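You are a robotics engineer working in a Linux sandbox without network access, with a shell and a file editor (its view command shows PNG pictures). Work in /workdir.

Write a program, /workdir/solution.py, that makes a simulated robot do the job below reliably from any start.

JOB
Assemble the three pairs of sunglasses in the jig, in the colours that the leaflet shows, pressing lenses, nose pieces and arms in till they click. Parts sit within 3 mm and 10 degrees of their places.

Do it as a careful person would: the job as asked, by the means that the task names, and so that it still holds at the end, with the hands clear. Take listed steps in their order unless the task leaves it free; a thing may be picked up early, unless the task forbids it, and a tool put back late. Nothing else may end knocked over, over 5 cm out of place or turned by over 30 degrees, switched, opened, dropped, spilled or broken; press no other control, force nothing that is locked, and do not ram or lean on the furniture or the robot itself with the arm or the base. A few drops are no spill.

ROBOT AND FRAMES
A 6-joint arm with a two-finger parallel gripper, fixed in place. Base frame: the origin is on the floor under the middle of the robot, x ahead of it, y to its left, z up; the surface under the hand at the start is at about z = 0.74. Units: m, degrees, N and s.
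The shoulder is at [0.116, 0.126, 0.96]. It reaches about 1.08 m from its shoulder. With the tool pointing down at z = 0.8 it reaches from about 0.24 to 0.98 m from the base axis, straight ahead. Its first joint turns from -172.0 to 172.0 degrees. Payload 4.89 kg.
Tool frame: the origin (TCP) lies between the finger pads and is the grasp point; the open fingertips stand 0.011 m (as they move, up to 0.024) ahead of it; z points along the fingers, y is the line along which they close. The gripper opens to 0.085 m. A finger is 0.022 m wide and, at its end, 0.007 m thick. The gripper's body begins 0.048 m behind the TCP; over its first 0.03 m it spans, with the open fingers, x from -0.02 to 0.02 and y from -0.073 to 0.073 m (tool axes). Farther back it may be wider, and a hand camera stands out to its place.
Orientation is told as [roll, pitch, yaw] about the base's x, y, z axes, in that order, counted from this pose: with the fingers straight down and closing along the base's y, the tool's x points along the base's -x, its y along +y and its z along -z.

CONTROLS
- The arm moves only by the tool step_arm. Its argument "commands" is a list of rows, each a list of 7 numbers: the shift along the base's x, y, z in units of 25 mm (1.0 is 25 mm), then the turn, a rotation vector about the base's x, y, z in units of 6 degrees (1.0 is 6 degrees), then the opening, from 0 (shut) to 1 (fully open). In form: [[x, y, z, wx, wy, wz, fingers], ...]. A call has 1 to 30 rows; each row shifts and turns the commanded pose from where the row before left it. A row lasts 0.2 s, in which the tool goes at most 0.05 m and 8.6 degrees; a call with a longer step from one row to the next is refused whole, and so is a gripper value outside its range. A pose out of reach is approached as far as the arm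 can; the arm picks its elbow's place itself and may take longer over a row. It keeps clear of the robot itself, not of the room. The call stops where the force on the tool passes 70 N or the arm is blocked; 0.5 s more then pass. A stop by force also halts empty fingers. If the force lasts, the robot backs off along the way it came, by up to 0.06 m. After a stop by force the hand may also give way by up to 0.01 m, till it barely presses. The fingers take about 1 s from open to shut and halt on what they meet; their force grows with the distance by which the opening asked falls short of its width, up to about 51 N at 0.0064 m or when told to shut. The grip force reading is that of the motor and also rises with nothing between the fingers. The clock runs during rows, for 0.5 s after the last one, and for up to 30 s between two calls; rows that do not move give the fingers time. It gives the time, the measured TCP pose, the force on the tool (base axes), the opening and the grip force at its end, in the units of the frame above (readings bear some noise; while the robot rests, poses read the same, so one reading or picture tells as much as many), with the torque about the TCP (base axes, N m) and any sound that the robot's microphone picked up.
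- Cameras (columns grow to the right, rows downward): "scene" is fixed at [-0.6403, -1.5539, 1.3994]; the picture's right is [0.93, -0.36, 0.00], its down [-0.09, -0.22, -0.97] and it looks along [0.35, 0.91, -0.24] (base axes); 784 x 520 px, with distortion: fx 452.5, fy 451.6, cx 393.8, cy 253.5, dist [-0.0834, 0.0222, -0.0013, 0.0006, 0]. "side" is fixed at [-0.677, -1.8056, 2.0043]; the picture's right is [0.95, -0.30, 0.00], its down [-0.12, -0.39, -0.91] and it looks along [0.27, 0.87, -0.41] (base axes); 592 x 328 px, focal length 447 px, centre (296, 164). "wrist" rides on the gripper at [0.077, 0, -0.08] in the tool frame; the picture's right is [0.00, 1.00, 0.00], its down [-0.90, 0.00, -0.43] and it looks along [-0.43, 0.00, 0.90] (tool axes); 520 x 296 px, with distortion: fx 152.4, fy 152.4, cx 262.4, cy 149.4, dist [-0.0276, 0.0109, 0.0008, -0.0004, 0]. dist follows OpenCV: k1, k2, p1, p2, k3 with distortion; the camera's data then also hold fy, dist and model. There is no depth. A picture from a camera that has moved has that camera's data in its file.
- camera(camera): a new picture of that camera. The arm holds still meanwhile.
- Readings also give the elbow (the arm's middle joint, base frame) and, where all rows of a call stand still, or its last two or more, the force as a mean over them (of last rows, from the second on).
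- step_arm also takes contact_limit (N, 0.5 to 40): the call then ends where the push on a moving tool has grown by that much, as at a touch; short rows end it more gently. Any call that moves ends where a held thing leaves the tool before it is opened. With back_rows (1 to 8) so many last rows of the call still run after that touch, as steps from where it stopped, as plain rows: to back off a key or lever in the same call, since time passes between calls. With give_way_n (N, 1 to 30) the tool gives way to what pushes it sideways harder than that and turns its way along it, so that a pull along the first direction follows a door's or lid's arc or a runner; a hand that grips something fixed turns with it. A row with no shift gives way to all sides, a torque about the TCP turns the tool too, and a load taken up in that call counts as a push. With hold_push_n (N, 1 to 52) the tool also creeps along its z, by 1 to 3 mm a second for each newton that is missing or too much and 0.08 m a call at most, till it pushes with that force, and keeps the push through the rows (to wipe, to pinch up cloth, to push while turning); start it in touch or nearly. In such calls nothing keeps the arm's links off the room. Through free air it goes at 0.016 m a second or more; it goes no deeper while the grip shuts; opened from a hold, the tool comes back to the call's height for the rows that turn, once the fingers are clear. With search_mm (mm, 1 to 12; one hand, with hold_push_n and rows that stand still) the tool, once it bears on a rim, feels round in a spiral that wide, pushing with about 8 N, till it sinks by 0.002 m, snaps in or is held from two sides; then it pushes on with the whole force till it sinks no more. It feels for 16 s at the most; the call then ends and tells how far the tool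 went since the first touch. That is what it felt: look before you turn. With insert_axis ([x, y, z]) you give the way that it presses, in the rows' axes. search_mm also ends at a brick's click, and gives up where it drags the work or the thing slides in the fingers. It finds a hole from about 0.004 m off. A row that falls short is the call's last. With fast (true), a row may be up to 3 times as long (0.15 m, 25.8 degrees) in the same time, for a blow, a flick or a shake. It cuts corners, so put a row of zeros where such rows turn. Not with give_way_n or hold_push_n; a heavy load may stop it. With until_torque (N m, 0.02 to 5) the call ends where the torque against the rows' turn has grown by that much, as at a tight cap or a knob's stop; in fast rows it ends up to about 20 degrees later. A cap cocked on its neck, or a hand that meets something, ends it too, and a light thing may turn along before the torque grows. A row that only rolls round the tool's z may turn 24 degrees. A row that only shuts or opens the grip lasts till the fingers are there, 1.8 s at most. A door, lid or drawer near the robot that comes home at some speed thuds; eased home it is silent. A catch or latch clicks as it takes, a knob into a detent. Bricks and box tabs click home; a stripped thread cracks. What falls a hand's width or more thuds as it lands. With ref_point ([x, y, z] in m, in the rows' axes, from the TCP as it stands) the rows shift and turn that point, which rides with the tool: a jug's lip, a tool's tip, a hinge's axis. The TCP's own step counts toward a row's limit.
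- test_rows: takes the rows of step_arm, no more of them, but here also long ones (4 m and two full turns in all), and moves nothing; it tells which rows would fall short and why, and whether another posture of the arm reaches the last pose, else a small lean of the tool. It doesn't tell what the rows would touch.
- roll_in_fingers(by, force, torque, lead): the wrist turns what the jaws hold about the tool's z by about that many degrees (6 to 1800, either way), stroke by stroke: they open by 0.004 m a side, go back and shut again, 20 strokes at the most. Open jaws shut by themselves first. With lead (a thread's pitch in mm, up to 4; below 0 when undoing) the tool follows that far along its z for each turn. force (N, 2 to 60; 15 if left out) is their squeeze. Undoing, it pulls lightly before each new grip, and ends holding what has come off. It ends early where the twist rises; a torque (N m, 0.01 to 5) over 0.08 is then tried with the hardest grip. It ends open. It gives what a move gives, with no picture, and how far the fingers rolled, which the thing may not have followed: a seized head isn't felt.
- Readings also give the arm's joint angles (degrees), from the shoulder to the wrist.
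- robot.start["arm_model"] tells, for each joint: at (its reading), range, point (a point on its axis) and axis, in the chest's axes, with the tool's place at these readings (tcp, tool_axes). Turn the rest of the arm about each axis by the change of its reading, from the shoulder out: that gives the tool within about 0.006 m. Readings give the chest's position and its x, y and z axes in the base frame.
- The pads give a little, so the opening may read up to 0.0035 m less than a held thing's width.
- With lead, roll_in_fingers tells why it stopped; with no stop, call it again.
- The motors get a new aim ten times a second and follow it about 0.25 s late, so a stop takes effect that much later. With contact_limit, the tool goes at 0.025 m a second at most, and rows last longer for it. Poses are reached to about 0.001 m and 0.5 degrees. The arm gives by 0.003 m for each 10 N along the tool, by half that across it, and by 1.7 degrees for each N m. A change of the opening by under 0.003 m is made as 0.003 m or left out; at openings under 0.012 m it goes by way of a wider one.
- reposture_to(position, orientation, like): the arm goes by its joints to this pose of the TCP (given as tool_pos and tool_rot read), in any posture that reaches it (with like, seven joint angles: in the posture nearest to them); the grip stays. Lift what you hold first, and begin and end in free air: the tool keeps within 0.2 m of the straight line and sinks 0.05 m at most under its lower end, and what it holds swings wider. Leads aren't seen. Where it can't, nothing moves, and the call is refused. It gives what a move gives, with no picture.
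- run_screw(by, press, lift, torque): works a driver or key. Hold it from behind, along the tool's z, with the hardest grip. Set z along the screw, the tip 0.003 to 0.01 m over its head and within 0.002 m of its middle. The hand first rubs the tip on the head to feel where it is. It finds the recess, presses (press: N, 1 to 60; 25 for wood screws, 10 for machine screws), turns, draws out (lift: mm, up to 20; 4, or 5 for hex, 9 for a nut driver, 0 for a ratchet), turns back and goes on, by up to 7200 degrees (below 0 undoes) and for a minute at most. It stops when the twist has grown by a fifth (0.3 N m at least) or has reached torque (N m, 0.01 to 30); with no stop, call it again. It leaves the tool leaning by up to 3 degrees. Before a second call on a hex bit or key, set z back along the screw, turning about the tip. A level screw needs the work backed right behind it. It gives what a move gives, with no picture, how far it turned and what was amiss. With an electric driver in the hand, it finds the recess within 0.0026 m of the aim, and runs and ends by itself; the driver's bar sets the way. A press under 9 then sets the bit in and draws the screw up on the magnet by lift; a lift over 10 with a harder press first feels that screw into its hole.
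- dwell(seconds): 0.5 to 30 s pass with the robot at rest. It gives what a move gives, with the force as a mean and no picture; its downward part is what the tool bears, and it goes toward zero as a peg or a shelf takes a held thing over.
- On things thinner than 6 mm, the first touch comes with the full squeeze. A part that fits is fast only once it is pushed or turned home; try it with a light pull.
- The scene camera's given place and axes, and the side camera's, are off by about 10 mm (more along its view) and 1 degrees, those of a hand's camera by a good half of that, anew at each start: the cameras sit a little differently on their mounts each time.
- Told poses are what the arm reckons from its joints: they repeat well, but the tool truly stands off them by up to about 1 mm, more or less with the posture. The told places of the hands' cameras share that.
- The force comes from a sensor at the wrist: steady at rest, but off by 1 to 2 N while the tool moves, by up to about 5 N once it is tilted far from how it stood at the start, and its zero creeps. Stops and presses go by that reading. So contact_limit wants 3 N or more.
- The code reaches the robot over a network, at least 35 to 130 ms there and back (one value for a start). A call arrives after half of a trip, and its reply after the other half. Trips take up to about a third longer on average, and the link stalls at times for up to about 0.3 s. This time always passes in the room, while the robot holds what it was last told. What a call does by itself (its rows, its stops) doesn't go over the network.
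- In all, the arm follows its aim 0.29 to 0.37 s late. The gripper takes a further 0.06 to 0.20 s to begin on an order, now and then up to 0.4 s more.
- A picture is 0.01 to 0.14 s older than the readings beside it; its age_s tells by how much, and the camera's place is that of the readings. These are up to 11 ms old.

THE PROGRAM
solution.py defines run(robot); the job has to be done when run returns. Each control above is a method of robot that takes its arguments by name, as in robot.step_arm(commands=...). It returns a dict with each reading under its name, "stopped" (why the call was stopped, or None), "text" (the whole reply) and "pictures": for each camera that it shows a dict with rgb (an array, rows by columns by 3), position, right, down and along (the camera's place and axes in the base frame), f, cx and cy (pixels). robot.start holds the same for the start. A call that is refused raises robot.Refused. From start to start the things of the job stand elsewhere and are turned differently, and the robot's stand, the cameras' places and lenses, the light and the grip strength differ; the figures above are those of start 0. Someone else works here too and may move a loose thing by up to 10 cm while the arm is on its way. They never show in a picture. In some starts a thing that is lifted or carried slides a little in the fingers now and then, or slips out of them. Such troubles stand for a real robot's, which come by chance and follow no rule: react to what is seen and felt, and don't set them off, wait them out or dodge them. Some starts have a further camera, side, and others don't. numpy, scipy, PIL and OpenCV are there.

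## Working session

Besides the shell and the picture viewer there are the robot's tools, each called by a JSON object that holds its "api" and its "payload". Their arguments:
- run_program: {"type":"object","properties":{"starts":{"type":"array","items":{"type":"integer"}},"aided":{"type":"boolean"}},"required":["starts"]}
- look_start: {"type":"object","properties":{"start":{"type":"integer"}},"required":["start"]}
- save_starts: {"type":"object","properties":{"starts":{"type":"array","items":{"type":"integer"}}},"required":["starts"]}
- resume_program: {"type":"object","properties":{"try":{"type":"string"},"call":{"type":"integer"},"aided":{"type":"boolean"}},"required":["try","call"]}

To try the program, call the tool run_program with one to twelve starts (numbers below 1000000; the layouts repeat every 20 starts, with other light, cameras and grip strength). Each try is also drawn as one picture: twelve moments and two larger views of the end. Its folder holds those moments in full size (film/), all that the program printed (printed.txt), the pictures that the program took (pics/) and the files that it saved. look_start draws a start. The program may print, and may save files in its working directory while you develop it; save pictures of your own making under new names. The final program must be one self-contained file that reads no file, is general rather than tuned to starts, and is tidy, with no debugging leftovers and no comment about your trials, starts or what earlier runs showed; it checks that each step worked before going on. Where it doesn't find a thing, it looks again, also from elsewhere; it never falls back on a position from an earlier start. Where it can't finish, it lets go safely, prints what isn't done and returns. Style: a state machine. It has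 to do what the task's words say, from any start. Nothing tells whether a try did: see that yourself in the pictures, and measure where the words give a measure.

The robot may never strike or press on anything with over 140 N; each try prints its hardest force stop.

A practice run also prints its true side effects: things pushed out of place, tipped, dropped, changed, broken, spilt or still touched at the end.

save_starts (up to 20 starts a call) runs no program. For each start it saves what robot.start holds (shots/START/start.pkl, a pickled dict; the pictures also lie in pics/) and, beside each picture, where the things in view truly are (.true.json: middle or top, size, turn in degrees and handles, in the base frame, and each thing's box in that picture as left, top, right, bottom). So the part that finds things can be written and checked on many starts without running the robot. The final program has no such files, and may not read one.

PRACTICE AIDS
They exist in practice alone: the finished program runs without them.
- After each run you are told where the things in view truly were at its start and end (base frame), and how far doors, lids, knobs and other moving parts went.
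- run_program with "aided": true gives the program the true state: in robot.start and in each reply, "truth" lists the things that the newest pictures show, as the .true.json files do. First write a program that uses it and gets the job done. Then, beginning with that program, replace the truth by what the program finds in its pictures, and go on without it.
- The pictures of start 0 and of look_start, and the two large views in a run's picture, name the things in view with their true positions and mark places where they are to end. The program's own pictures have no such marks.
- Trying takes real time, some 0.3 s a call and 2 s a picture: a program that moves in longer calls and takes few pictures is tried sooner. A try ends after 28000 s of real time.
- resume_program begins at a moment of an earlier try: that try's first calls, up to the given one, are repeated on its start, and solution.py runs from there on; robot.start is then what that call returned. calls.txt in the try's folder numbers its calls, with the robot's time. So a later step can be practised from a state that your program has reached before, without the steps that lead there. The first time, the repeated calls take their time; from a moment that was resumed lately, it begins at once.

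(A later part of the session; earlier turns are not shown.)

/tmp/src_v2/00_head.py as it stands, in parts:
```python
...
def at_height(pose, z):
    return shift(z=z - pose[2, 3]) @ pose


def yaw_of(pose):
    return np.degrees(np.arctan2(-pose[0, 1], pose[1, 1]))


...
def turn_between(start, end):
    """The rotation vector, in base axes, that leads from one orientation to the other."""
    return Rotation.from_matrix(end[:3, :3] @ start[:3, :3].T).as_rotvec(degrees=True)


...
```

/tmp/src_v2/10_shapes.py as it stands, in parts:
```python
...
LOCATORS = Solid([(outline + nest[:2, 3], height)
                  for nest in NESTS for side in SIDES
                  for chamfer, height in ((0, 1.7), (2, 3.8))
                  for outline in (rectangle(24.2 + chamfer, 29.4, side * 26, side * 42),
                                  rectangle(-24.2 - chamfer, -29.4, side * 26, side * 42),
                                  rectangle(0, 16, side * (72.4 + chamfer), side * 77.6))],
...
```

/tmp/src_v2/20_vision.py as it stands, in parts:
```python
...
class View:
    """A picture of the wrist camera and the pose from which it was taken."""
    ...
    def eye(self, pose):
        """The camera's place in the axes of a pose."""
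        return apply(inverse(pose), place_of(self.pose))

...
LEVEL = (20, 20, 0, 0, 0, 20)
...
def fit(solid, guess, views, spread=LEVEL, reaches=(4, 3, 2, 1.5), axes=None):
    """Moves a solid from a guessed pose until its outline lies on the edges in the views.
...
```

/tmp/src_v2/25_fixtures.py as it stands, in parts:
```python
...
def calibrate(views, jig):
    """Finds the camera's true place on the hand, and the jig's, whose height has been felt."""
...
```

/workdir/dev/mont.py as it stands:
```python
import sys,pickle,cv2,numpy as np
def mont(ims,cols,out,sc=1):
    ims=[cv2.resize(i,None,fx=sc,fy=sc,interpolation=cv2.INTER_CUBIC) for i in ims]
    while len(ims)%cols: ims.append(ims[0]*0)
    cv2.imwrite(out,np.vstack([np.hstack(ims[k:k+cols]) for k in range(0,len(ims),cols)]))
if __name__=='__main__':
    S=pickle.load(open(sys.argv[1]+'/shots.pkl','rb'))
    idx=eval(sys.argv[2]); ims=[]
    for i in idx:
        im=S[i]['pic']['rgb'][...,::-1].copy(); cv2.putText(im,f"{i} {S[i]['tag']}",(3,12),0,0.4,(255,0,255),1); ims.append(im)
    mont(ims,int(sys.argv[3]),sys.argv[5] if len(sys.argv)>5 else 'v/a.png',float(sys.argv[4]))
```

```bash
cd /workdir && cat dev/load.py dev/cal_set.py dev/mk.sh dev/ed.py; cat src/10_shapes.py
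```

```text
import glob,pickle,sys,time
import numpy as np
np.set_printoptions(precision=2,suppress=True,linewidth=170)
for _f in sorted(glob.glob('/workdir/src/*.py')): exec(compile(open(_f).read(),_f,'exec'))
from mont import mont
def tool_of(s):
    T=np.eye(4);T[:3,:3]=s['R'];T[:3,3]=s['p']*1000;return T
def views_of(run,corr=np.eye(4),tag=None):
    return [View(s['pic'],tool_of(s),s['opening']*1000,corr) for s in pickle.load(open(f'/workdir/runs/{run}/shots.pkl','rb')) if tag is None or s['tag']==tag]
def desc(T): return f"{T[:3,3]} yaw {yaw_of(T):.1f} tilt {tilt_of(T):.1f}"
def overlay(view,items,size=300,half=None):
    uv=[view.project(apply(p,s.edges_from(apply(inverse(p),view.pose[:3,3]))[0])) for s,p in items]
    a=np.vstack(uv); c=(a.min(0)+a.max(0))/2; half=half or np.ptp(a,axis=0).max()/2+8; k=size/2/half
    rgb=view.rgb*(0.6+0.4*view.free[...,None])+(1-view.free[...,None])*np.array([0,0,40])
    im=cv2.warpAffine(rgb[...,::-1].clip(0,255).astype(np.uint8),np.array([[k,0,size/2-k*c[0]],[0,k,size/2-k*c[1]]]),(size,size),flags=cv2.INTER_CUBIC)
    for u,col in zip(uv,itertools.cycle([(255,0,255),(0,255,255),(255,255,0)])):
        for q in np.round((u-c)*k+size/2).astype(int):
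            if 0<=q[0]<size and 0<=q[1]<size: im[q[1],q[0]]=col
    return im
def shots(run):
    run=glob.glob(f'/workdir/runs/{run}')[0]; out=[]
    for name in sorted(glob.glob(run+'/shots*.pk')):
        with open(name,'rb') as f:
            while True:
                try: out.append(pickle.load(f))
                except EOFError: break
    return out
def vs(run,corr=None,tag=None):
    out=[]
    for n,s in enumerate(shots(run)):
        if tag is None or s['tag']==tag:
            v=View(s['pic'],tool_of(s),s['opening']*1000,s['corr'] if corr is None else corr); v.truth=s['truth']; v.tag=s['tag'].replace('/_view',''); v.n=n; out.append(v)
    return out
def bgr(v,txt=None):
    im=v.rgb[...,::-1].clip(0,255).astype(np.uint8).copy(); cv2.putText(im,txt or f"{v.n} {v.tag}",(3,12),0,0.4,(255,0,255),1); return im
def R(s): return f'01[123]_start{s}'
def things(V):
    T={}
    for v in V:
        for t in v.truth or []: T[t['name'],tuple(t['centre'])]=dict(t,c=np.array(t['centre'])*1000)
    return list(T.values())
def states(run):
    out=[]
    with open(glob.glob(f'/workdir/runs/{run}')[0]+'/states.pk','rb') as f:
        while True:
            try: out.append(pickle.load(f))
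            except EOFError: return out
class FakeRobot:
    class Refused(Exception): pass
    def __init__(s,n): s.start=pickle.load(open(f'/workdir/shots/{n%20}/start.pkl','rb'))
    def test_rows(s,**k): return dict(text='')
def machine(run,call):
    d=[d for d in states(run) if d['call']==call][-1]
    A=Assembly(FakeRobot(int(run.split('start')[1])))
    vars(A).update(d['own']); vars(A.bench).update(d['bench']); vars(A.hand).update(d['hand'])
    P = A.bench.parts = [_part(p) for p in d['parts']]
    A.tasks = [Task(**dict(t, kind=KINDS[t['kind']], fitted=_fitted(t, P, A.bench))) for t in d['tasks']]
    A.frames = {k: P[i] for k, i in d['frames'].items()}
    A.part = None if d['part'] is None else P[d['part']]; A.task = None if d['task'] is None else A.tasks[d['task']]
    A.grip = d['grip'] and Grip(**d['grip']); return A
def _part(p):
    p = dict(p, kind=KINDS[p['kind']])
    if 'colour' in p: p['shade'] = np.array(p['kind'].palette.get(p.pop('colour'), (1, 1, 1)))
    p.pop('sure', 0)
    return Part(**p)
def _fitted(t, P, b):
    return min((p for p in P if p.kind is KINDS[t['kind']]), key=lambda p: apart(p.pose, b.jig @ NESTS[t['nest']] @ t['seat'])) if t['done'] else None
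from load import *
import os
out=[]
for run in sorted(glob.glob('runs/0*')):
    if not os.path.exists(run+'/shots00.pk') or not os.path.exists(run+'/states.pk'): continue
    S=[]
    with open(run+'/states.pk','rb') as f:
        for i in range(12):
            try: S.append(pickle.load(f))
            except EOFError: break
    C=[d for d in S if d['state']=='calibrate']
    if not C: continue
    sh=[]
    with open(run+'/shots00.pk','rb') as f:
        for i in range(8*len(C)): sh.append(pickle.load(f))
    for k,d in enumerate(C):
        out.append((run[5:],d['bench']['jig'],[s for s in S if s['state']=='take_stock'][0]['bench']['table'],[(s['pic'],tool_of(s),s['opening']*1000) for s in sh[8*k:8*k+8]]))
pickle.dump(out,open('set/cal.pk','wb')); print(len(out))
#!/bin/bash
# mk.sh [extra files]: builds solution.py from src plus extras
cd /workdir
python - "$@" <<'P'
import glob,sys
parts=[open(f).read().strip('\n') for f in sorted(glob.glob('src/*.py'))+sys.argv[1:]]
open('solution.py','w').write('\n\n\n'.join(parts)+'\n')
P
python -c "import solution" && wc -l solution.py
def sub(f,a,b,n=1):
    f=_f(f); s=open(f).read(); assert a in s,(f,a); open(f,'w').write(s.replace(a,b) if n==0 else s.replace(a,b,n))
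def between(f,a,b,new):
    f=_f(f); s=open(f).read(); i=s.index(a); j=s.index(b,i+1) if b else len(s); open(f,'w').write(s[:i]+new+s[j:])
def _f(f):
    import glob
    return glob.glob(f'/workdir/src/{f:02d}_*.py')[0] if isinstance(f,int) else f
# ---------------------------------------------------------------- shapes of the parts

def rectangle(x0, x1, y0, y1):
    return np.array([[x0, y0], [x1, y0], [x1, y1], [x0, y1]], float)


def oval(half_x, half_y, x=0.0, y=0.0, power=2.0):
    angle = np.linspace(0, 2 * np.pi, 72, endpoint=False)
    cos, sin = np.cos(angle), np.sin(angle)
    radius = (abs(cos / half_x) ** power + abs(sin / half_y) ** power) ** (-1 / power)
    return np.c_[x + radius * cos, y + radius * sin]


def along_outline(outline, spacing):
    """Evenly spaced points on a closed outline, and its direction at each."""
    sides = np.roll(outline, -1, axis=0) - outline
    ends = np.cumsum(np.linalg.norm(sides, axis=1))
    way = np.arange(spacing / 2, ends[-1], spacing)
    side = np.searchsorted(ends, way)
    direction = unit(sides)[side]
    return outline[side] + sides[side] - direction * (ends[side] - way)[:, None], direction


class Solid:
    """A part made of upright prisms that stand on z = floor.

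    Each layer is (outline, height). Later layers replace earlier ones, so height 0 cuts a hole.
    With crisp_top, the edges of the top face show even where they lie before the part itself.
    """

    RAY_STEPS = np.r_[np.arange(0.1, 2, 0.2), np.arange(2, 8, 0.6), np.arange(8, 40, 1.5)]

    def __init__(self, layers, spacing, floor=0.0, cell=0.1, crisp_top=False):
        corners = np.vstack([outline for outline, _ in layers])
        self.origin, self.cell, self.floor = corners.min(0) - 1, cell, floor
        self.radius = np.linalg.norm(corners, axis=1).max()
        self.face = floor + layers[0][1]
        self.middle = np.r_[corners.min(0) + corners.max(0), floor + self.face] / 2
        columns, rows = ((corners.max(0) + 1 - self.origin) / cell).astype(int)
        self.heights = np.zeros((rows, columns), np.float32)
        for outline, height in layers:
            cells = np.round((outline - self.origin) / cell).astype(np.int32)
            cv2.fillPoly(self.heights, [cells], float(height))
        points, directions = [], []
        for outline, _ in layers:
            xy, direction = along_outline(outline, spacing)
            across = direction[:, ::-1] * [3 * cell, -3 * cell]
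            low, high = np.sort([self.height_at(xy + across), self.height_at(xy - across)], axis=0)
            for level in (low, high):
                points.append(np.c_[xy, floor + level][high > low])
                directions.append(np.c_[direction, 0 * level][high > low])
        self.points, self.directions = np.vstack(points), np.vstack(directions)
        self.crisp = crisp_top & (self.points[:, 2] > self.points[:, 2].max() - 0.1)
        every = int(spacing / cell)
        inner = ndimage.minimum_filter(self.heights, int(1.6 / cell))[::every, ::every]
        self.body = np.c_[self.origin + np.argwhere(inner)[:, ::-1] * every * cell,
                          floor + inner[inner > 0] / 2]

    def beyond(self, y):
        """The same solid, with only what lies beyond a y showing."""
        part, kept = copy.copy(self), self.points[:, 1] > y
        part.points, part.directions = self.points[kept], self.directions[kept]
        part.crisp, part.body = self.crisp[kept], self.body[self.body[:, 1] > y]
        return part

    def rolled(self, angle):
        """The change of pose that turns it about the y through its middle."""
        return shift(*self.middle) @ turn(y=angle) @ shift(*-self.middle)

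    def height_at(self, xy):
        cells = np.round((xy - self.origin) / self.cell).astype(int)
        rows, columns = self.heights.shape
        return self.heights[cells[..., 1].clip(0, rows - 1), cells[..., 0].clip(0, columns - 1)]

    def contains(self, points):
        level = points[..., 2] - self.floor
        return (level > 0) & (level < self.height_at(points[..., :2]))

    def blocks(self, starts, rays):
        """Whether each ray, leaving its start, runs through the solid."""
        return self.contains(starts[:, None] + rays[:, None] * self.RAY_STEPS[:, None]).any(1)

    def on_outline(self, rays):
        """Which of the edge points lie on the solid's outline as seen along their rays."""
        across = unit(np.cross(rays, self.directions)) * 3 * self.cell
        one, other = (self.blocks(side, rays) | self.blocks(side, -rays)
                      for side in (self.points + across, self.points - across))
        return one != other

    def edges_from(self, eye):
        """The edge points, with their directions, that stand out as seen from the eye."""
        rays = unit(eye - self.points)
        shown = self.on_outline(rays) | (self.crisp & (rays[:, 2] > 0.3))
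        return self.points[shown], self.directions[shown]

    @functools.cache
    def plan(self, roll):
        """Its edges as seen from above, around its middle, when it is rolled about its y."""
        points, directions = self.edges_from(apply(turn(y=-roll), [0, 0, 1e5]))
        return apply(turn(y=roll), points - self.middle), apply(turn(y=roll), directions)


class NoseShape(Solid):
    """A ring with two pads, which point along -y; the origin lies under the ring's hole.

    It is small and may lie any way up, so all its creases and the shades of its faces count.
    """

    ALL_ROUND = [way for way in itertools.product((-1, 0, 1), repeat=3) if any(way)]

    def __init__(self):
        under, over = self.section(2.7, -20.2, 2.8), self.section(4.0, -19.4, 2.1)
        super().__init__(under, 0.8)
        top, shares = Solid(over, 0.8), np.linspace(0.05, 0.95, 11)
        ends = [np.vstack([left[:3], right[:3], ring[:37:6]])
                for (ring, _), (left, _), (right, _), _ in (under, over)]
        ribs = np.array([[*low + share * (high - low), share * NOSE_HIGH]
                         for low, high in zip(*ends) for share in shares])
        lower, upper = self.points[:, 2] == 0, top.points[:, 2] > 0
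        self.points = np.vstack([self.points[lower], top.points[upper], ribs])
        self.directions = np.vstack([self.directions[lower], top.directions[upper],
                                     0 * ribs + [0, 0, 1]])
        self.crisp = (self.directions[:, 2] == 0) | (self.points[:, 1] < -1)
        grid = self.middle + 0.4 * np.stack(np.mgrid[-18:19, -35:36, -14:15], -1)
        inside = self.contains(grid)
        inward = np.stack(np.gradient(ndimage.gaussian_filter(1.0 * inside, 1.2)), -1)
        skin = ndimage.binary_dilation(inside) & ~inside
        self.skin, self.normals = grid[skin][::5], -unit(inward[skin][::5])
        self.openness = np.array([self.exposure(way) for way in self.ALL_ROUND]).T

    def section(self, gap, end, hole):
        return [(oval(5.9, 5.9), NOSE_HIGH),
                *((rectangle(side * gap, side * 6.3, end, -4), NOSE_HIGH) for side in SIDES),
                (oval(hole, hole), 0)]

    def contains(self, points):
        """The pads are thicker and the hole is wider at the bottom; that tells which way is up."""
        x, y, z = np.moveaxis(points, -1, 0)
        ring = (np.hypot(x, y) < 5.9) & (np.hypot(x, y) > np.maximum(2.1, 2.8 - z / 2))
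        pads = (abs(x) < 6.3) & (abs(x) > 2.7 + z / 7) & (y < -4) & (y > z / 11 - 20.2)
        return (ring | pads) & (z > 0) & (z < NOSE_HIGH)

    def bearing(self, eye):
        return tuple(np.round(5 * unit(eye - self.middle)))

    @functools.cache
    def exposure(self, way):
        """How squarely each point of its skin lies open to a direction."""
        ray = unit(np.array(way))
        return np.maximum(self.normals @ ray, 0) * ~self.blocks(self.skin, ray[None])

    def shades(self, up):
        """How much light from above reaches each point of its skin."""
        return self.openness @ np.maximum(unit(np.array(self.ALL_ROUND)) @ up + 0.5, 0)

    @functools.cache
    def edges_along(self, way):
        rays = unit(np.array([way]))
        creases = self.crisp & ~self.blocks(self.points + 5 * self.cell * rays, rays)
        shown = (self.on_outline(rays) | creases) & (abs(self.directions @ rays[0]) < 0.75)
        return self.points[shown], self.directions[shown]

    def edges_from(self, eye):
        return self.edges_along(self.bearing(eye))


class Edge:
    """A single straight edge, which can be fitted like a solid."""

    def __init__(self, start, end):
        self.points = np.linspace(start, end, 7)

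    def edges_from(self, eye):
        return self.points, unit(np.gradient(self.points, axis=0))


SIDES = (-1, 1)
TABLE_ABOUT = 740.0
LENS_POWER = 3.0            # lenses and rims are superellipses
LENS_LONG, LENS_SHORT = 50.0, 38.0
LENS_EDGE, LENS_UNDER, LENS_OVER = 1.3, 1.3, 1.4    # edge thickness; faces from its middle
RIM_X, RIM_TOP, LEDGE_TOP, LENS_SEAT = 34.0, 4.5, 1.8, 3.6
PEG_Y, PEG_TOP, PEG_WIDTH = 10.0, 10.5, 4.0
SOCKET_X, SOCKET_Y, SOCKET_TOP, SOCKET_FLOOR = 67.0, 8.0, 12.9, 4.3
NOSE_WIDTH, NOSE_LONG, NOSE_HIGH = 12.4, 25.2, 9.0
ARM_THICK, ARM_LONG = 4.0, 136.5
PLATE_TOP, BOARD_TOP, POST_TOP, RACK_TOP, SLOT_FLOOR = 10.0, 8.0, 22.0, 40.0, 5.0

# A frame lies on its front; x runs from lens to lens, y towards the brow.
FRAME = Solid([(rectangle(-9, 9, 5, 15), RIM_TOP), (oval(2, 2, 0, PEG_Y), PEG_TOP)]
              + [layer for side in SIDES for layer in (
                  (oval(29.5, 23.5, side * RIM_X, power=LENS_POWER), RIM_TOP),
                  (oval(25.5, 19.5, side * RIM_X, power=LENS_POWER), LEDGE_TOP),
                  (oval(22.6, 16.6, side * RIM_X, power=LENS_POWER), 0),
                  (rectangle(-5, 5, -7, 7) + [side * SOCKET_X, SOCKET_Y], SOCKET_TOP))], 2.0)
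LENS_OUTLINE = oval(LENS_LONG / 2, LENS_SHORT / 2, power=LENS_POWER)
LENS = Solid([(LENS_OUTLINE, LENS_EDGE)], 1.5, floor=-LENS_EDGE / 2)
LENS_FACE = Solid([(LENS_OUTLINE, 0.2)], 1.5, floor=LENS_EDGE / 2 - 0.2)    # what shows its tint
NOSE = NoseShape()
# An arm's origin is the end of its tenon; y runs along it and its hook bends towards x.
ARM = Solid([(np.array([[4, 0], [4, 8.5], [6, 8.5], [3.6, 100.6], [12.7, 122.8], [22.6, ARM_LONG],
                        [15.6, ARM_LONG], [3.5, 122.8], [-3.6, 100.6], [-6, 8.5], [-4, 8.5],
                        [-4, 0]]), ARM_THICK)], 1.5, floor=-ARM_THICK / 2)
RACKED_ARM, ARM_HOOK = ARM.beyond(RACK_TOP), ARM.beyond(108)
SHOULDERS = [Edge((side * 6, 8.5, -0.6), (side * 6, 8.5, 0.6)) for side in SIDES]
UPRIGHT = turn(z=-90) @ turn(x=90)      # stands an arm up, its hook towards -y

# The fixtures' origins lie on the table, under their middles; x runs along them.
PLATE = Solid([(rectangle(-124, 124, -89, 89), PLATE_TOP)], 4.0, cell=0.4)
NESTS = [shift(x, 0, PLATE_TOP) @ turn(z=-90) for x in (-85, 0, 85)]
LOCATORS = Solid([(outline + nest[:2, 3], height)
                  for nest in NESTS for side in SIDES
                  for chamfer, height in ((0, 1.7), (2, 3.8))
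                  for outline in (rectangle(24.2 + chamfer, 29.4, side * 26, side * 42),
                                  rectangle(-24.2 - chamfer, -29.4, side * 26, side * 42),
                                  rectangle(0, 16, side * (72.4 + chamfer), side * 77.6))],
                 2.0, floor=PLATE_TOP)
BOARD = Solid([(rectangle(-114, 114, -69.5, 69.5), BOARD_TOP)], 4.0, cell=0.4)
POST = Solid([(oval(12, 12), POST_TOP)], 1.5, floor=-POST_TOP)
POST_ROWS = (32.5, -32.5)
POSTS = [shift(x, y, POST_TOP) for y in POST_ROWS for x in (-85, 0, 85)]
RACK = Solid([(rectangle(-115.3, 115.3, -16.1, 16.1), RACK_TOP)], 4.0, cell=0.4)
FULL_RACK = Solid([(rectangle(-128, 128, -8, 8), SLOT_FLOOR + ARM_LONG)], 4.0, cell=0.4)
SLOTS = [shift(x, 0, SLOT_FLOOR) @ turn(z=yaw) @ UPRIGHT
         for x in range(-100, 101, 40) for yaw in (0, 180)]

# The leaflet's origin is its middle; x runs up the page and y to the reader's left.
LEAFLET = Solid([(rectangle(-147, 147, -210, 210), 0.5)], 6.0, floor=-0.5, cell=0.5, crisp_top=True)
STAND = Solid([(rectangle(-152, 150, -212, 212), 150)], 6.0, floor=-147, cell=0.5)
ON_STAND = shift(z=5.5) @ turn(y=-60) @ shift(x=147)
```

```bash
cd /workdir && cat src/30_hand.py src/50_bench.py
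```

```text
# ---------------------------------------------------------------- the hand

FULL_OPENING = 85.0
ROW_SHIFT, ROW_TURN, ROWS_PER_CALL = 25.0, 6.0, 30


@dataclass
class Posture:
    heading: float          # the angle of the arm's first joint
    roll: float             # the angle of its last joint
    across: np.ndarray      # the direction of the elbow's axis
    reach: np.ndarray       # from the shoulder to the end of the forearm
    stretch: float


class Hand:
    """Moves the gripper and keeps what it last felt and heard."""

    def __init__(self, robot):
        self.robot, self.clicked = robot, False
        self.mount, self.correction = None, np.eye(4)       # of the camera, once calibrated
        self.read(robot.start)
        self.aim, self.asked = self.pose, min(self.opening, FULL_OPENING)
        model = robot.start["arm_model"]
        joints, axes = 1000 * np.array(model["point"]), np.array(model["axis"])
        self.pivot = joints[0] + 1000 * np.array(robot.start["chest position"])
        self.sidestep = (joints[5] - joints[0]) @ axes[1]
        self.span = np.linalg.norm(np.cross(joints[[3, 4]] - joints[[1, 3]], axes[1]), axis=1).sum()
        self.knuckle = abs((joints[6] - joints[5]) @ axes[5])
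        self.neck = (1000 * np.array(model["tcp"]) - joints[5]) @ axes[6]

    def read(self, reply):
        roll, pitch, yaw = reply["tool_rot"]
        self.pose = (shift(*1000 * np.array(reply["tool_pos"]))
                     @ turn(z=yaw) @ turn(y=pitch) @ turn(x=roll) @ turn(y=180))
        self.force = np.array(reply["force"], float)
        self.opening, self.squeeze = 1000 * reply["opening"], reply["finger_force"]
        self.stopped = reply["stopped"]
        self.listen(reply)

    def listen(self, reply):
        """A part is home once it has clicked, unless it has popped off again."""
        for sound in re.findall("snap|click|pop", " ".join(re.findall("heard:.*", reply["text"]))):
            self.clicked = sound != "pop"

    def posture(self, pose):
        """How the arm stands when the tool is at a pose."""
        x, y, _ = wrist = apply(pose, [0, 0, -self.neck]) - self.pivot
        heading = np.arctan2(y, x) - np.arcsin(min(1, self.sidestep / np.hypot(x, y)))
        across = np.array([-np.sin(heading), np.cos(heading), 0])
        outward = unit(np.cross(pose[:3, 2], across))
        roll = np.arctan2(outward @ pose[:3, 1], -outward @ pose[:3, 0])
        reach = wrist - self.knuckle * outward - self.sidestep * across
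        return Posture(np.degrees(heading), np.degrees(roll), across, reach, np.linalg.norm(reach))

    def forearm(self, pose):
        """Points along the middle of the forearm, and of the joint at its end."""
        arm = self.posture(pose)
        bend = np.sqrt(max(0, self.span ** 2 - arm.stretch ** 2))
        elbow = (arm.reach + bend * np.cross(unit(arm.reach), arm.across)) / 2
        joint = arm.reach + np.outer(np.linspace(-15, self.sidestep + 15, 5), arm.across)
        return self.pivot + np.vstack([np.linspace(elbow, arm.reach, 10), joint])

    def wrist_roll(self, pose):
        return self.posture(pose).roll

    def strain(self, pose):
        """How awkward a pose is for the wrist."""
        return (self.wrist_roll(pose) / 120) ** 2 + tilt_of(pose) / 15

    def reaches(self, pose):
        """Whether the arm can take a pose, with a little to spare."""
        arm = self.posture(pose)
        return (abs(arm.roll) < 171 and 0.25 * self.span < arm.stretch < self.span - 8
                and pose[2, 2] < -0.4)

    def drawn_in(self, pose):
        """The pose, brought as much nearer as the arm's length calls for."""
        for _ in range(40):
            if self.posture(pose).stretch > self.span - 6:
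                pose = shift(*5 * unit(self.pivot[:2] - pose[:2, 3])) @ pose
        return pose

    def path(self, start, goal, stride):
        """Poses along a straight line, turning the way round that the wrist can follow."""
        ends = []
        for pose in (start, goal):
            lean = unit(np.cross([0, 0, -1], pose[:3, 2])) * tilt_of(pose)
            arm = self.posture(pose)
            about = arm.heading - arm.roll
            yaw = about + wrapped(yaw_of(turn(*-lean) @ pose) - about)
            ends.append(np.r_[place_of(pose), lean, yaw])
        way, swing = map(np.linalg.norm, np.split(ends[1] - ends[0], [3]))
        return [shift(*step[:3]) @ turn(*step[3:6]) @ downward(0, 0, 0, step[6])
                for step in np.linspace(*ends, int(max(way / stride, swing / 6.5)) + 2)]

    def rows_along(self, poses):
        return [np.r_[(after - before)[:3, 3] / ROW_SHIFT, turn_between(before, after) / ROW_TURN,
                      self.asked / FULL_OPENING].tolist()
                for before, after in zip(poses, poses[1:])]

    def move(self, goal, stride=40.0, **options):
        """Goes straight to a pose, and tells whether nothing stopped it."""
        rows, start = self.rows_along(self.path(self.aim, goal, stride)), self.aim
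        for first in range(0, len(rows), ROWS_PER_CALL):
            self.read(self.robot.step_arm(commands=rows[first:first + ROWS_PER_CALL], **options))
            if self.stopped:
                way = unit((goal - start)[:3, 3])
                on_line = shift(*way * ((self.pose - start)[:3, 3] @ way)) @ start
                self.aim = on_line if "row's line" in self.stopped else self.pose
                return False
        self.aim = goal
        return True

    def glide(self, goal, stride=40.0):
        """A move through free air, after which the aim is known to lie close to the reading."""
        if not self.move(goal, stride):
            raise Setback(f"a move was stopped: {self.stopped}")
        place = place_of(self.pose) + (self.aim - self.pose)[:3, 3].clip(-0.8, 0.8)
        lag = turn_between(self.pose, self.aim).clip(-0.4, 0.4)
        self.aim = placed(turn(*lag) @ self.pose, place)

    def lift(self, height):
        self.glide(shift(z=height) @ self.aim, 15.0)

    def back_off(self, height):
        """Rises off something that the hand has pressed on or run into."""
        goal = shift(z=height) @ self.aim
        if not self.move(goal, 8.0):
            self.move(goal, 8.0)

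    def feel(self, way, limit=3.5):
        """Moves gently by a vector, and tells whether it touched something."""
        return not self.move(shift(*way) @ self.aim, max(1.0, np.linalg.norm(way) / 25),
                             contact_limit=limit)

    def feel_round(self):
        """Feels for the hole on whose edge the held part stands, and lets the part sink in."""
        self.read(self.robot.step_arm(commands=self.rows_along(6 * [self.aim]), hold_push_n=9,
                                      search_mm=4, insert_axis=[0, 0, -1]))
        self.aim = self.pose

    def wipe(self, way):
        """Moves by a level vector while bearing lightly on what is under the fingertips."""
        self.move(shift(*way) @ self.aim, 2.5, hold_push_n=5)
        self.aim = self.pose

    def push(self, force, depth, twists=()):
        """Pushes down, up to a force or depth, and twists, until it clicks; then eases off."""
        start, rest, zero = self.pose, self.aim, self.force
        for _ in range(40):
            load, sunk = self.force - zero, start[2, 3] - self.pose[2, 3]
            if self.clicked or load[2] > force or sunk > depth:
                break
            relief = (0.6 * (start - self.pose)[:2, 3] + 0.15 * load[:2]).clip(-1, 1)
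            if not self.move(shift(*relief, -min(2.0, force / 6)) @ self.aim):
                break
        for twisted in [self.aim @ turn(z=angle) for angle in twists]:
            if not self.clicked and not self.stopped:
                self.move(twisted)
        self.move(at_height(rest, self.pose[2, 3]))

    def holds(self, width):
        return self.squeeze > 8 and -3.0 < self.opening - width < max(2.5, width / 10)

    def grip(self, opening):
        self.asked = float(np.clip(opening, 0, FULL_OPENING))
        self.move(self.aim)

    def view(self):
        reply = self.robot.camera(camera="wrist")
        self.listen(reply)
        return View(reply["pictures"]["wrist"], self.pose, self.opening, self.correction)
# ---------------------------------------------------------------- the bench

SEARCH_LOOKS = (240, -60, 0), (210, 0, 15)
# How a look may be changed where there is no room for it, the slightest change first.
OTHER_LOOKS = sorted(
    itertools.product(range(0, 200, 20), (0, -40, 40, -90, 90), (0, -15, -30, -50)),
    key=lambda change: change[0] + abs(change[1]) - 1.5 * change[2])
WRIST_BOXES = [(-46, 46, -46, 46, -290, -75), (20, 108, -38, 38, -135, -58)]    # wrist, camera
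FOREARM_RADIUS = 62.0       # with room to spare


@dataclass(eq=False)
class Part:
    kind: Kind
    shade: np.ndarray       # the darkest that it has looked, since glints only brighten it
    pose: np.ndarray
    quality: float
    fitted: bool = False

    def colour(self):
        return colour_name(self.shade, self.kind.palette)

    def middle(self):
        return apply(self.pose, self.kind.solid.middle)

    def repeats(self, other):
        """Whether this is another sighting of a part, rather than one that lies on top of it."""
        relative, solid = inverse(other.pose) @ self.pose, self.kind.solid
        body, edge = apply(relative, solid.body), apply(relative, solid.points)
        inside = (solid.height_at(body[:, :2]) > 0) & (abs(body[:, 2]) < 6)
        if inside.mean() < 0.2 and np.linalg.norm(other.middle() - self.middle()) > 22:
            return False
        return (self.quality < self.kind.least_quality + 0.04
                or (self.colour() == other.colour() and not other.fitted)
                or cdist(edge[:, :2], solid.points[:, :2]).min(1).mean() < 3)


class Bench:
    """What is known to be on the table, and how the hand gets about and looks at it."""

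    def __init__(self, hand):
        self.hand, self.parts, self.table, self.left_edge = hand, [], TABLE_ABOUT, np.inf
        self.jig = self.board = self.rack = self.leaflet = self.grey = None
        self.lenience = 0.0     # how much less clearly than usual a part may show

    def posts(self):
        return [self.board @ post for post in POSTS]

    def slots(self):
        return [self.rack @ slot for slot in SLOTS]

    def blocks(self):
        return [(PLATE, self.jig), (BOARD, self.board), (RACK, self.rack)]

    def fixtures(self):
        return self.blocks() + [(LOCATORS, self.jig)] + [(POST, post) for post in self.posts()]

    def ground(self, kind, points):
        """The level of what such a part could lie on at these points; brinks don't count."""
        level = np.full(len(points), self.table)
        for solid, pose in self.fixtures() + [
                (part.kind.solid, part.pose) for part in self.parts
                if is_level(part.pose) and (part.fitted or part.kind is not kind)]:
            xy = apply(inverse(pose), points)[:, :2]
            height = solid.height_at(xy + 1.5 * np.sign(xy))
            level = np.maximum(level, (height > 0) * (pose[2, 3] + solid.floor + height))
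        return level

    def settled(self, kind, pose):
        """How a part comes to rest, straight over or under a pose."""
        solid = kind.solid
        skin = np.vstack([solid.points, solid.body * [1, 1, 0] + [0, 0, solid.floor - kind.bulge]])
        skin, middle = apply(pose, skin[::1 + len(skin) // 400]), apply(pose, solid.body.mean(0))
        rise, *slope = linprog([1, 0, 0], -np.c_[np.ones(len(skin)), (skin - middle)[:, :2]],
                               skin[:, 2] - self.ground(kind, skin),
                               bounds=[(None, None)] + 2 * [(-0.6, 0.6)]).x
        tilt = turn(*np.degrees(np.arctan([slope[1], -slope[0]])))
        return shift(z=rise) @ shift(*middle) @ tilt @ shift(*-middle) @ pose

    def is_on_jig(self, part):
        body = apply(inverse(self.jig) @ part.pose, part.kind.solid.body)
        return PLATE.height_at(body[:, :2]).any()

    def vacant(self, part, pose):
        """Whether a part could lie at a pose without coming near another."""
        body = apply(pose, part.kind.solid.body)[:, :2]
        return all(cdist(body, apply(other.pose, other.kind.solid.body)[:, :2]).min() > 6
                   for other in self.parts if other is not part)

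    def ways_out(self, part):
        """Shifts that could free a part, those first that lead to open ground without climbing."""
        body = apply(part.pose, part.kind.solid.body)
        compass = np.array([apply(turn(z=heading), [1, 0, 0]) for heading in range(0, 360, 30)])
        rings = np.vstack([radius * compass for radius in (10, 20, 30)])
        around = (body[::1 + len(body) // 40, None] + rings).reshape(-1, 3)

        def effort(way):
            climb = max((self.ground(part.kind, body + share * way) - body[:, 2]).max()
                        for share in (0.25, 0.5, 0.75, 1))
            level = self.ground(part.kind, around + way)
            return max(climb, 0) + 10 * np.mean(level > np.median(level)) + np.linalg.norm(way) / 50

        ways = [length * way for way in compass for length in (20, 40)
                if self.vacant(part, shift(*length * way) @ part.pose)]
        return sorted(ways, key=effort)

    def obstacles(self, but):
        """All that is in the way; the hand goes among the racked arms only to take one."""
        return (self.fixtures() + [(STAND, self.leaflet)]
                + [(part.kind.solid, part.pose) for part in self.parts if part is not but]
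                + [(FULL_RACK, self.rack)] * (but is None))

    def clear(self, tool, opening, margin, but=None, load=()):
        """Whether the hand at this pose, with the boxes of its load, touches nothing."""
        boxes = np.sort(np.reshape(hand_boxes(opening) + WRIST_BOXES + list(load), (-1, 3, 2)))
        boxes = boxes + [-margin, margin]
        corners = apply(tool, box_corners(boxes).reshape(-1, 3))
        if corners[:, 2].min() < self.table or corners[:, 1].max() > self.left_edge:
            return False
        for solid, pose in self.obstacles(but):
            if apart(pose, tool) < solid.radius + 220:
                edges = apply(inverse(tool) @ pose, solid.points)[:, None]
                if (solid.contains(apply(inverse(pose), corners)).any()
                        or ((edges > boxes[..., 0]) & (edges < boxes[..., 1])).all(2).any()):
                    return False
        return self.clear_for_forearm(tool, but)

    def clear_for_forearm(self, tool, but):
        forearm = self.hand.forearm(tool)
        edges = np.vstack([apply(pose, solid.points[::5]) for solid, pose in self.obstacles(but)])
        return min(cdist(forearm, edges).min(), forearm[:, 2].min() - self.table) > FOREARM_RADIUS

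    def can_take(self, part, grip):
        """Whether there is room for the fingers to get round a part, and to lift it."""
        take = part.pose @ grip.tool
        lowest = take @ shift(z=-1.0 * grip.grounded)
        return (self.clear(lowest, grip.opening, 0.6, part)
                and self.clear(lowest, grip.width, 0.3, part)
                and self.clear(take @ shift(z=-25), grip.opening, 5.0, part)
                and self.hand.reaches(take) and self.hand.reaches(shift(z=part.kind.lift) @ take))

    def travel(self, goal, part=None, held=None):
        """Goes up, across and down to a pose, as low as is clear for the hand and its part."""
        hand, load = self.hand, []
        if part:
            points = apply(held, part.kind.solid.points)
            load = [np.c_[points.min(0), points.max(0)].ravel()]
        lowest = max(hand.aim[2, 3], goal[2, 3])
        for height in np.arange(lowest, lowest + 400, 12):
            ends = [hand.drawn_in(at_height(end, height)) for end in (hand.aim, goal)]
            way = hand.path(*ends, 15.0)
            if all(self.clear(pose, opening, 6.0, part, load)
                   for pose in way for opening in {round(hand.opening), round(hand.asked)}):
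                break
        else:
            raise NoRoom("there is no clear way")
        for pose in (way[0], way[-1]):
            if height > min(hand.aim[2, 3], goal[2, 3]) and abs(pose - hand.aim).max() > 0.02:
                hand.glide(pose)
        hand.glide(goal)

    def view_of(self, spot, distance, yaw, pitch):
        """Takes a picture of a spot, from as near to the wished-for pose as there is room."""
        self.hand.asked = FULL_OPENING
        for further, swing, nod in OTHER_LOOKS:
            tool = (downward(*spot, yaw + swing, pitch + nod)
                    @ shift(*-apply(self.hand.mount, [0, 0, distance + further])))
            if self.clear(tool, FULL_OPENING, 14.0) and self.hand.reaches(tool):
                self.travel(tool)
                return self.hand.view()
        raise NoRoom("there is no room to look")

    def hides(self, view, part):
        """Whether the leaflet, or the racked arms, stand between the camera and a part."""
        sight = np.linspace(part.middle(), place_of(view.pose), 60)
        screens = [(STAND, self.leaflet)] + [(FULL_RACK, self.rack)] * (part.kind is not ARMS)
        return any(solid.contains(apply(inverse(pose), sight)).any() for solid, pose in screens)

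    def parts_in(self, views, kind, spot, span, least, earlier=()):
        """The parts of a kind that show at least so clearly around a spot."""
        for view in views if kind is ARMS else ():      # any long edge looks much like one
            view.cover(apply(self.leaflet, LEAFLET.points))
            for solid, pose in self.blocks():
                view.discount(apply(pose, solid.points))
        sightings = kind.sightings(self, views, spot, span, [part.pose for part in earlier])
        parts, fitted = [], [part for part in self.parts if part.fitted and part.kind is kind]
        for seen in sorted(sightings, key=lambda seen: -seen.quality):
            if seen.quality < least:
                break
            body = apply(seen.pose, (RACKED_ARM if is_standing(seen.pose) else kind.solid).body)
            shades = [colour_at(body, [view], kind.unlit_share) / self.grey for view in views]
            part = Part(kind, min(shades, key=sum), seen.pose, seen.quality)
            if (kind.is_plausible(part.colour(), shades)
                    and not all(self.hides(view, part) for view in views)
                    and not any(map(part.repeats, parts + fitted))):
                parts.append(part)
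        return parts

    def look_for(self, kind, spot, span, looks, doubt=0.0, earlier=()):
        """Looks around a spot, and notes and returns the parts that were not known."""
        views = [self.view_of(spot, *look) for look in looks]
        least = kind.least_quality - self.lenience - doubt
        parts = self.parts_in(views, kind, spot, span, least, earlier)
        for part, known in itertools.product(parts, self.loose(kind)):
            if (np.linalg.norm(part.middle() - known.middle()) < 7
                    and min(part.quality, known.quality) > kind.least_quality):
                shades = [part.shade] + [known.shade] * (not is_standing(part.pose))
                part.shade = known.shade = min(shades, key=sum)
        self.forget(earlier)
        new = [part for part in parts if not any(map(part.repeats, self.loose(kind)))]
        self.parts += new
        return new

    def look_again(self, part, attempt):
        """Replaces what is known of a loose part by what close looks show."""
        looks = part.kind.swung(part.kind.close_looks(part.pose), attempt)
        try:
            return self.look_for(part.kind, part.middle(), 24, looks, earlier=[part])
        except NoRoom:
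            self.forget([part])
            return []

    def rounds(self, kind, near):
        """The spots and looks of a search of the whole table, beginning where the part may be."""
        store = kind.store(self)
        spots = [apply(self.jig, [x, y, 0])
                 for x in (-150, 20, 190, 310) for y in range(-500, 700, 180)]
        spots = [spot for spot in spots if spot[1] < self.left_edge
                 and not STAND.contains(apply(inverse(self.leaflet), spot + [-60, 0, 5]))]
        quick = ([(near, SEARCH_LOOKS)] * (near is not None)
                 + [(store, np.add(kind.store_looks, (0, swing, 0))) for swing in kind.swings]
                 + [(spot, kind.close_looks(np.eye(4))) for spot in kind.hideouts(self)]
                 + [(spot, SEARCH_LOOKS[1:]) for spot in spots])
        thorough = [(spot, SEARCH_LOOKS) for spot in spots]
        start = store if near is None else near
        return [stop for stops in (quick, thorough)
                for stop in sorted(stops, key=lambda stop: np.linalg.norm(stop[0] - start))]

    def seek(self, kind, enough, attempt=0, near=None):
        """Searches until enough(parts of this kind), checking doubtful finds from close by."""
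        for spot, looks in self.rounds(kind, near):
            with contextlib.suppress(NoRoom):
                for part in self.look_for(kind, spot, 130, kind.swung(looks, attempt), kind.doubt):
                    doubtful = len(looks) == 1 or part.quality < kind.least_quality + 0.1
                    if doubtful or near is not None:
                        self.look_again(part, attempt)
            if enough(self.loose(kind)):
                return True
        return False

    def loose(self, kind):
        return [part for part in self.parts if part.kind is kind and not part.fitted]

    def forget(self, parts):
        self.parts = [part for part in self.parts if part not in parts]
```

```bash
cd /workdir && export OMP_NUM_THREADS=1 OPENBLAS_NUM_THREADS=1 PYTHONPATH=$PYTHONPATH:dev:. && cat > dev/cal0.py <<'E'
from load import *
D=pickle.load(open('set/cal.pk','rb'))
ref={}
for name,jig,table,A in D:
    views=[View(*a,np.eye(4)) for a in A[1:]]
    t=time.process_time()
    try:
        c,f=calibrate(views,at_height(jig,table))
        q=[round(float(fit(LOCATORS,f,[v],LEVEL,(1.5,)).quality),2) for v in views]
        print(name,c[:3,3],turn_between(np.eye(4),c),(f-at_height(jig,table))[:2,3],f'{yaw_of(f)-yaw_of(jig):.1f}',f'{fit(LOCATORS,f,views,LEVEL,(1.5,)).quality:.2f}',min(q),f'{time.process_time()-t:.1f}s')
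        ref[name]=(c,f)
    except Setback as e: print(name,e)
pickle.dump(ref,open('set/cal_ref.pk','wb'))
E
python dev/cal0.py
```

```text
030_start11 [ 1.56  4.49 -4.17] [-0.74 -0.64 -0.42] [ 6.06 -2.46] 0.0 0.88 0.87 1.1s
030_start12 [0.12 0.37 2.75] [-0.47  0.01  0.47] [3.88 0.46] -0.5 0.90 0.86 1.2s
030_start13 [-2.04  5.38  1.57] [-0.35  0.1  -0.4 ] [ 8.2  -1.06] 0.5 0.85 0.76 1.1s
030_start9 [0.07 2.29 4.4 ] [-0.23 -0.19 -0.08] [ 2.94 -0.61] 0.2 0.89 0.85 1.2s
033_start14 [ 8.06  0.66 -4.88] [-0.33 -0.3   1.02] [2.03 6.05] -0.9 0.83 0.77 1.2s
033_start15 [ 6.03 -5.87 -0.65] [-0.55 -0.35 -0.76] [-1.76  3.87] 0.6 0.90 0.79 1.1s
033_start16 [-6.21  7.94  9.23] [0.1  0.03 0.09] [10.28 -5.54] -0.2 0.89 0.86 1.2s
033_start17 [-4.65 -8.09 -7.96] [ 0.16 -0.7  -0.13] [-13.37  -9.25] -0.0 0.90 0.85 1.2s
036_start20 [-1.02  4.05  8.03] [-0.23 -0.6   0.2 ] [ 7.65 -4.67] -0.3 0.91 0.9 1.1s
036_start21 [1.32 0.74 3.74] [ 0.25 -0.7  -0.03] [ 1.42 -2.72] -0.1 0.91 0.87 1.1s
036_start22 [ -1.46  -0.25 -10.97] [ 0.12  0.53 -0.63] [-5.59  3.36] 0.8 0.90 0.83 1.1s
036_start23 [-3.4  -2.29 -2.01] [ 0.02  0.08 -0.54] [-3.38 -2.51] 0.6 0.82 0.77 1.1s
036_start38 [-5.21 -5.38 -5.02] [-0.46 -0.31  0.05] [-4.81 -7.45] -0.1 0.89 0.84 1.2s
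036_start39 [-3.12 -1.32  3.23] [-0.19 -0.13  0.22] [ 2.01 -4.16] -0.2 0.89 0.81 1.2s
037_start26 [ 1.34 -1.53 -4.92] [ 0.24  0.28 -0.16] [-3.83  3.05] 0.1 0.87 0.79 1.2s
037_start27 [-1.36  2.44 15.46] [-0.03 -0.49 -0.08] [ 9.3  -5.02] -0.1 0.89 0.88 1.1s
037_start28 [ 1.89 -6.56 -7.23] [-0.01  0.35 -0.12] [-9.23  3.9 ] 0.2 0.89 0.83 1.1s
037_start29 [-5.83  0.58 -8.53] [-0.74  0.46 -0.28] [ 1.84 -1.44] 0.5 0.87 0.8 1.1s
037_start31 [-2.47  1.47 10.69] [ 0.42  0.68 -0.31] [4.78 2.22] 0.5 0.82 0.76 1.1s
037_start33 [-2.15  0.43  4.9 ] [ 0.14 -0.01 -0.36] [ 1.86 -2.14] 0.4 0.88 0.86 1.2s
039_start110 [1.67 1.14 2.74] [ 0.03 -1.06 -0.46] [ 1.53 -5.4 ] 0.3 0.87 0.83 1.2s
039_start115 [-2.52  3.56  5.35] [-0.03 -0.11 -0.59] [ 6.44 -3.73] 0.5 0.88 0.84 1.2s
040_start115 [-2.4   3.44  5.42] [-0.05 -0.15 -0.6 ] [ 6.42 -3.74] 0.5 0.88 0.84 1.1s
040_start41 [4.91 1.48 2.08] [-0.21  0.43 -0.08] [3.76 8.68] 0.3 0.90 0.87 1.0s
040_start42 [-5.76 -1.63  1.8 ] [-0.35  0.11  0.57] [ 0.38 -4.79] -0.3 0.91 0.87 1.0s
040_start43 [-3.84  3.25  2.98] [-0.09 -0.22 -0.05] [ 5.42 -5.35] -0.0 0.85 0.77 1.0s
040_start46 [ 0.07  3.63 -5.65] [-0.29 -0.28  0.15] [ 1.07 -2.26] -0.3 0.89 0.86 1.1s
040_start47 [-0.48 -0.85 -4.73] [-0.    0.25  0.04] [-2.09  0.99] 0.3 0.83 0.77 1.2s
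049_start110 [1.72 1.27 2.75] [ 0.06 -1.07 -0.46] [ 1.78 -5.17] 0.3 0.87 0.84 1.1s
049_start115 [-2.45  3.41  5.36] [-0.06 -0.14 -0.59] [ 6.1  -3.63] 0.5 0.89 0.84 1.1s
049_start120 [-5.91  0.31 -8.17] [ 0.04 -0.38 -0.03] [-2.37 -8.41] -0.1 0.89 0.85 1.1s
049_start121 [-2.96  5.88  8.94] [-0.17  0.09  0.31] [10.37 -2.61] -0.1 0.88 0.85 1.2s
049_start122 [ 0.72 -8.69 -6.25] [ 0.18 -0.34 -0.44] [-13.42  -1.53] 0.4 0.90 0.85 1.1s
049_start123 [-1.17 -3.5  -2.19] [ 0.13 -0.58  0.55] [-5.57 -4.67] -0.7 0.90 0.86 1.1s
050_start64 [-0.93 -0.43  0.47] [0.31 0.29 0.15] [-1.47  1.69] -0.2 0.85 0.81 1.2s
050_start65 [-4.25  0.18 -4.21] [ 0.39  0.38 -0.08] [-3.36 -1.65] 0.3 0.92 0.89 1.3s
050_start66 [-2.3  -0.9   5.55] [ 0.21 -0.47 -0.27] [ 0.76 -4.79] -0.0 0.89 0.84 1.3s
050_start67 [ 1.78  2.17 13.56] [-0.05  0.23 -0.85] [6.7  3.53] 1.1 0.89 0.85 1.1s
050_start68 [ 0.67 -0.54  1.26] [ 0.23 -0.2   0.19] [0.37 0.22] -0.3 0.86 0.79 1.1s
050_start69 [ 8.53  4.71 -0.85] [ 0.16 -0.31  0.03] [0.7  6.03] -0.2 0.91 0.87 1.2s
051_start66 [-2.38 -0.95  5.59] [ 0.16 -0.41 -0.27] [ 1.08 -4.92] 0.1 0.89 0.83 1.1s
051_start69 [ 8.62  4.66 -0.85] [ 0.12 -0.35  0.1 ] [1.   6.25] -0.3 0.91 0.88 1.2s
051_start70 [-6.83  2.64 -5.94] [-0.67 -0.37  0.04] [ 2.63 -9.58] -0.1 0.84 0.78 1.1s
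051_start71 [-4.11  5.77  6.01] [-0.44  0.02 -0.83] [11.79 -4.25] 0.6 0.91 0.87 1.1s
051_start72 the jig doesn't show clearly
051_start72 [ -8.19  -6.49 -15.16] [-1.72  0.54 -0.15] [-8.35 -6.51] 0.3 0.54 0.43 1.1s
051_start73 [ 3.62  0.63 -3.97] [ 0.01 -0.21 -0.16] [-0.65  2.51] -0.0 0.91 0.87 1.1s
```

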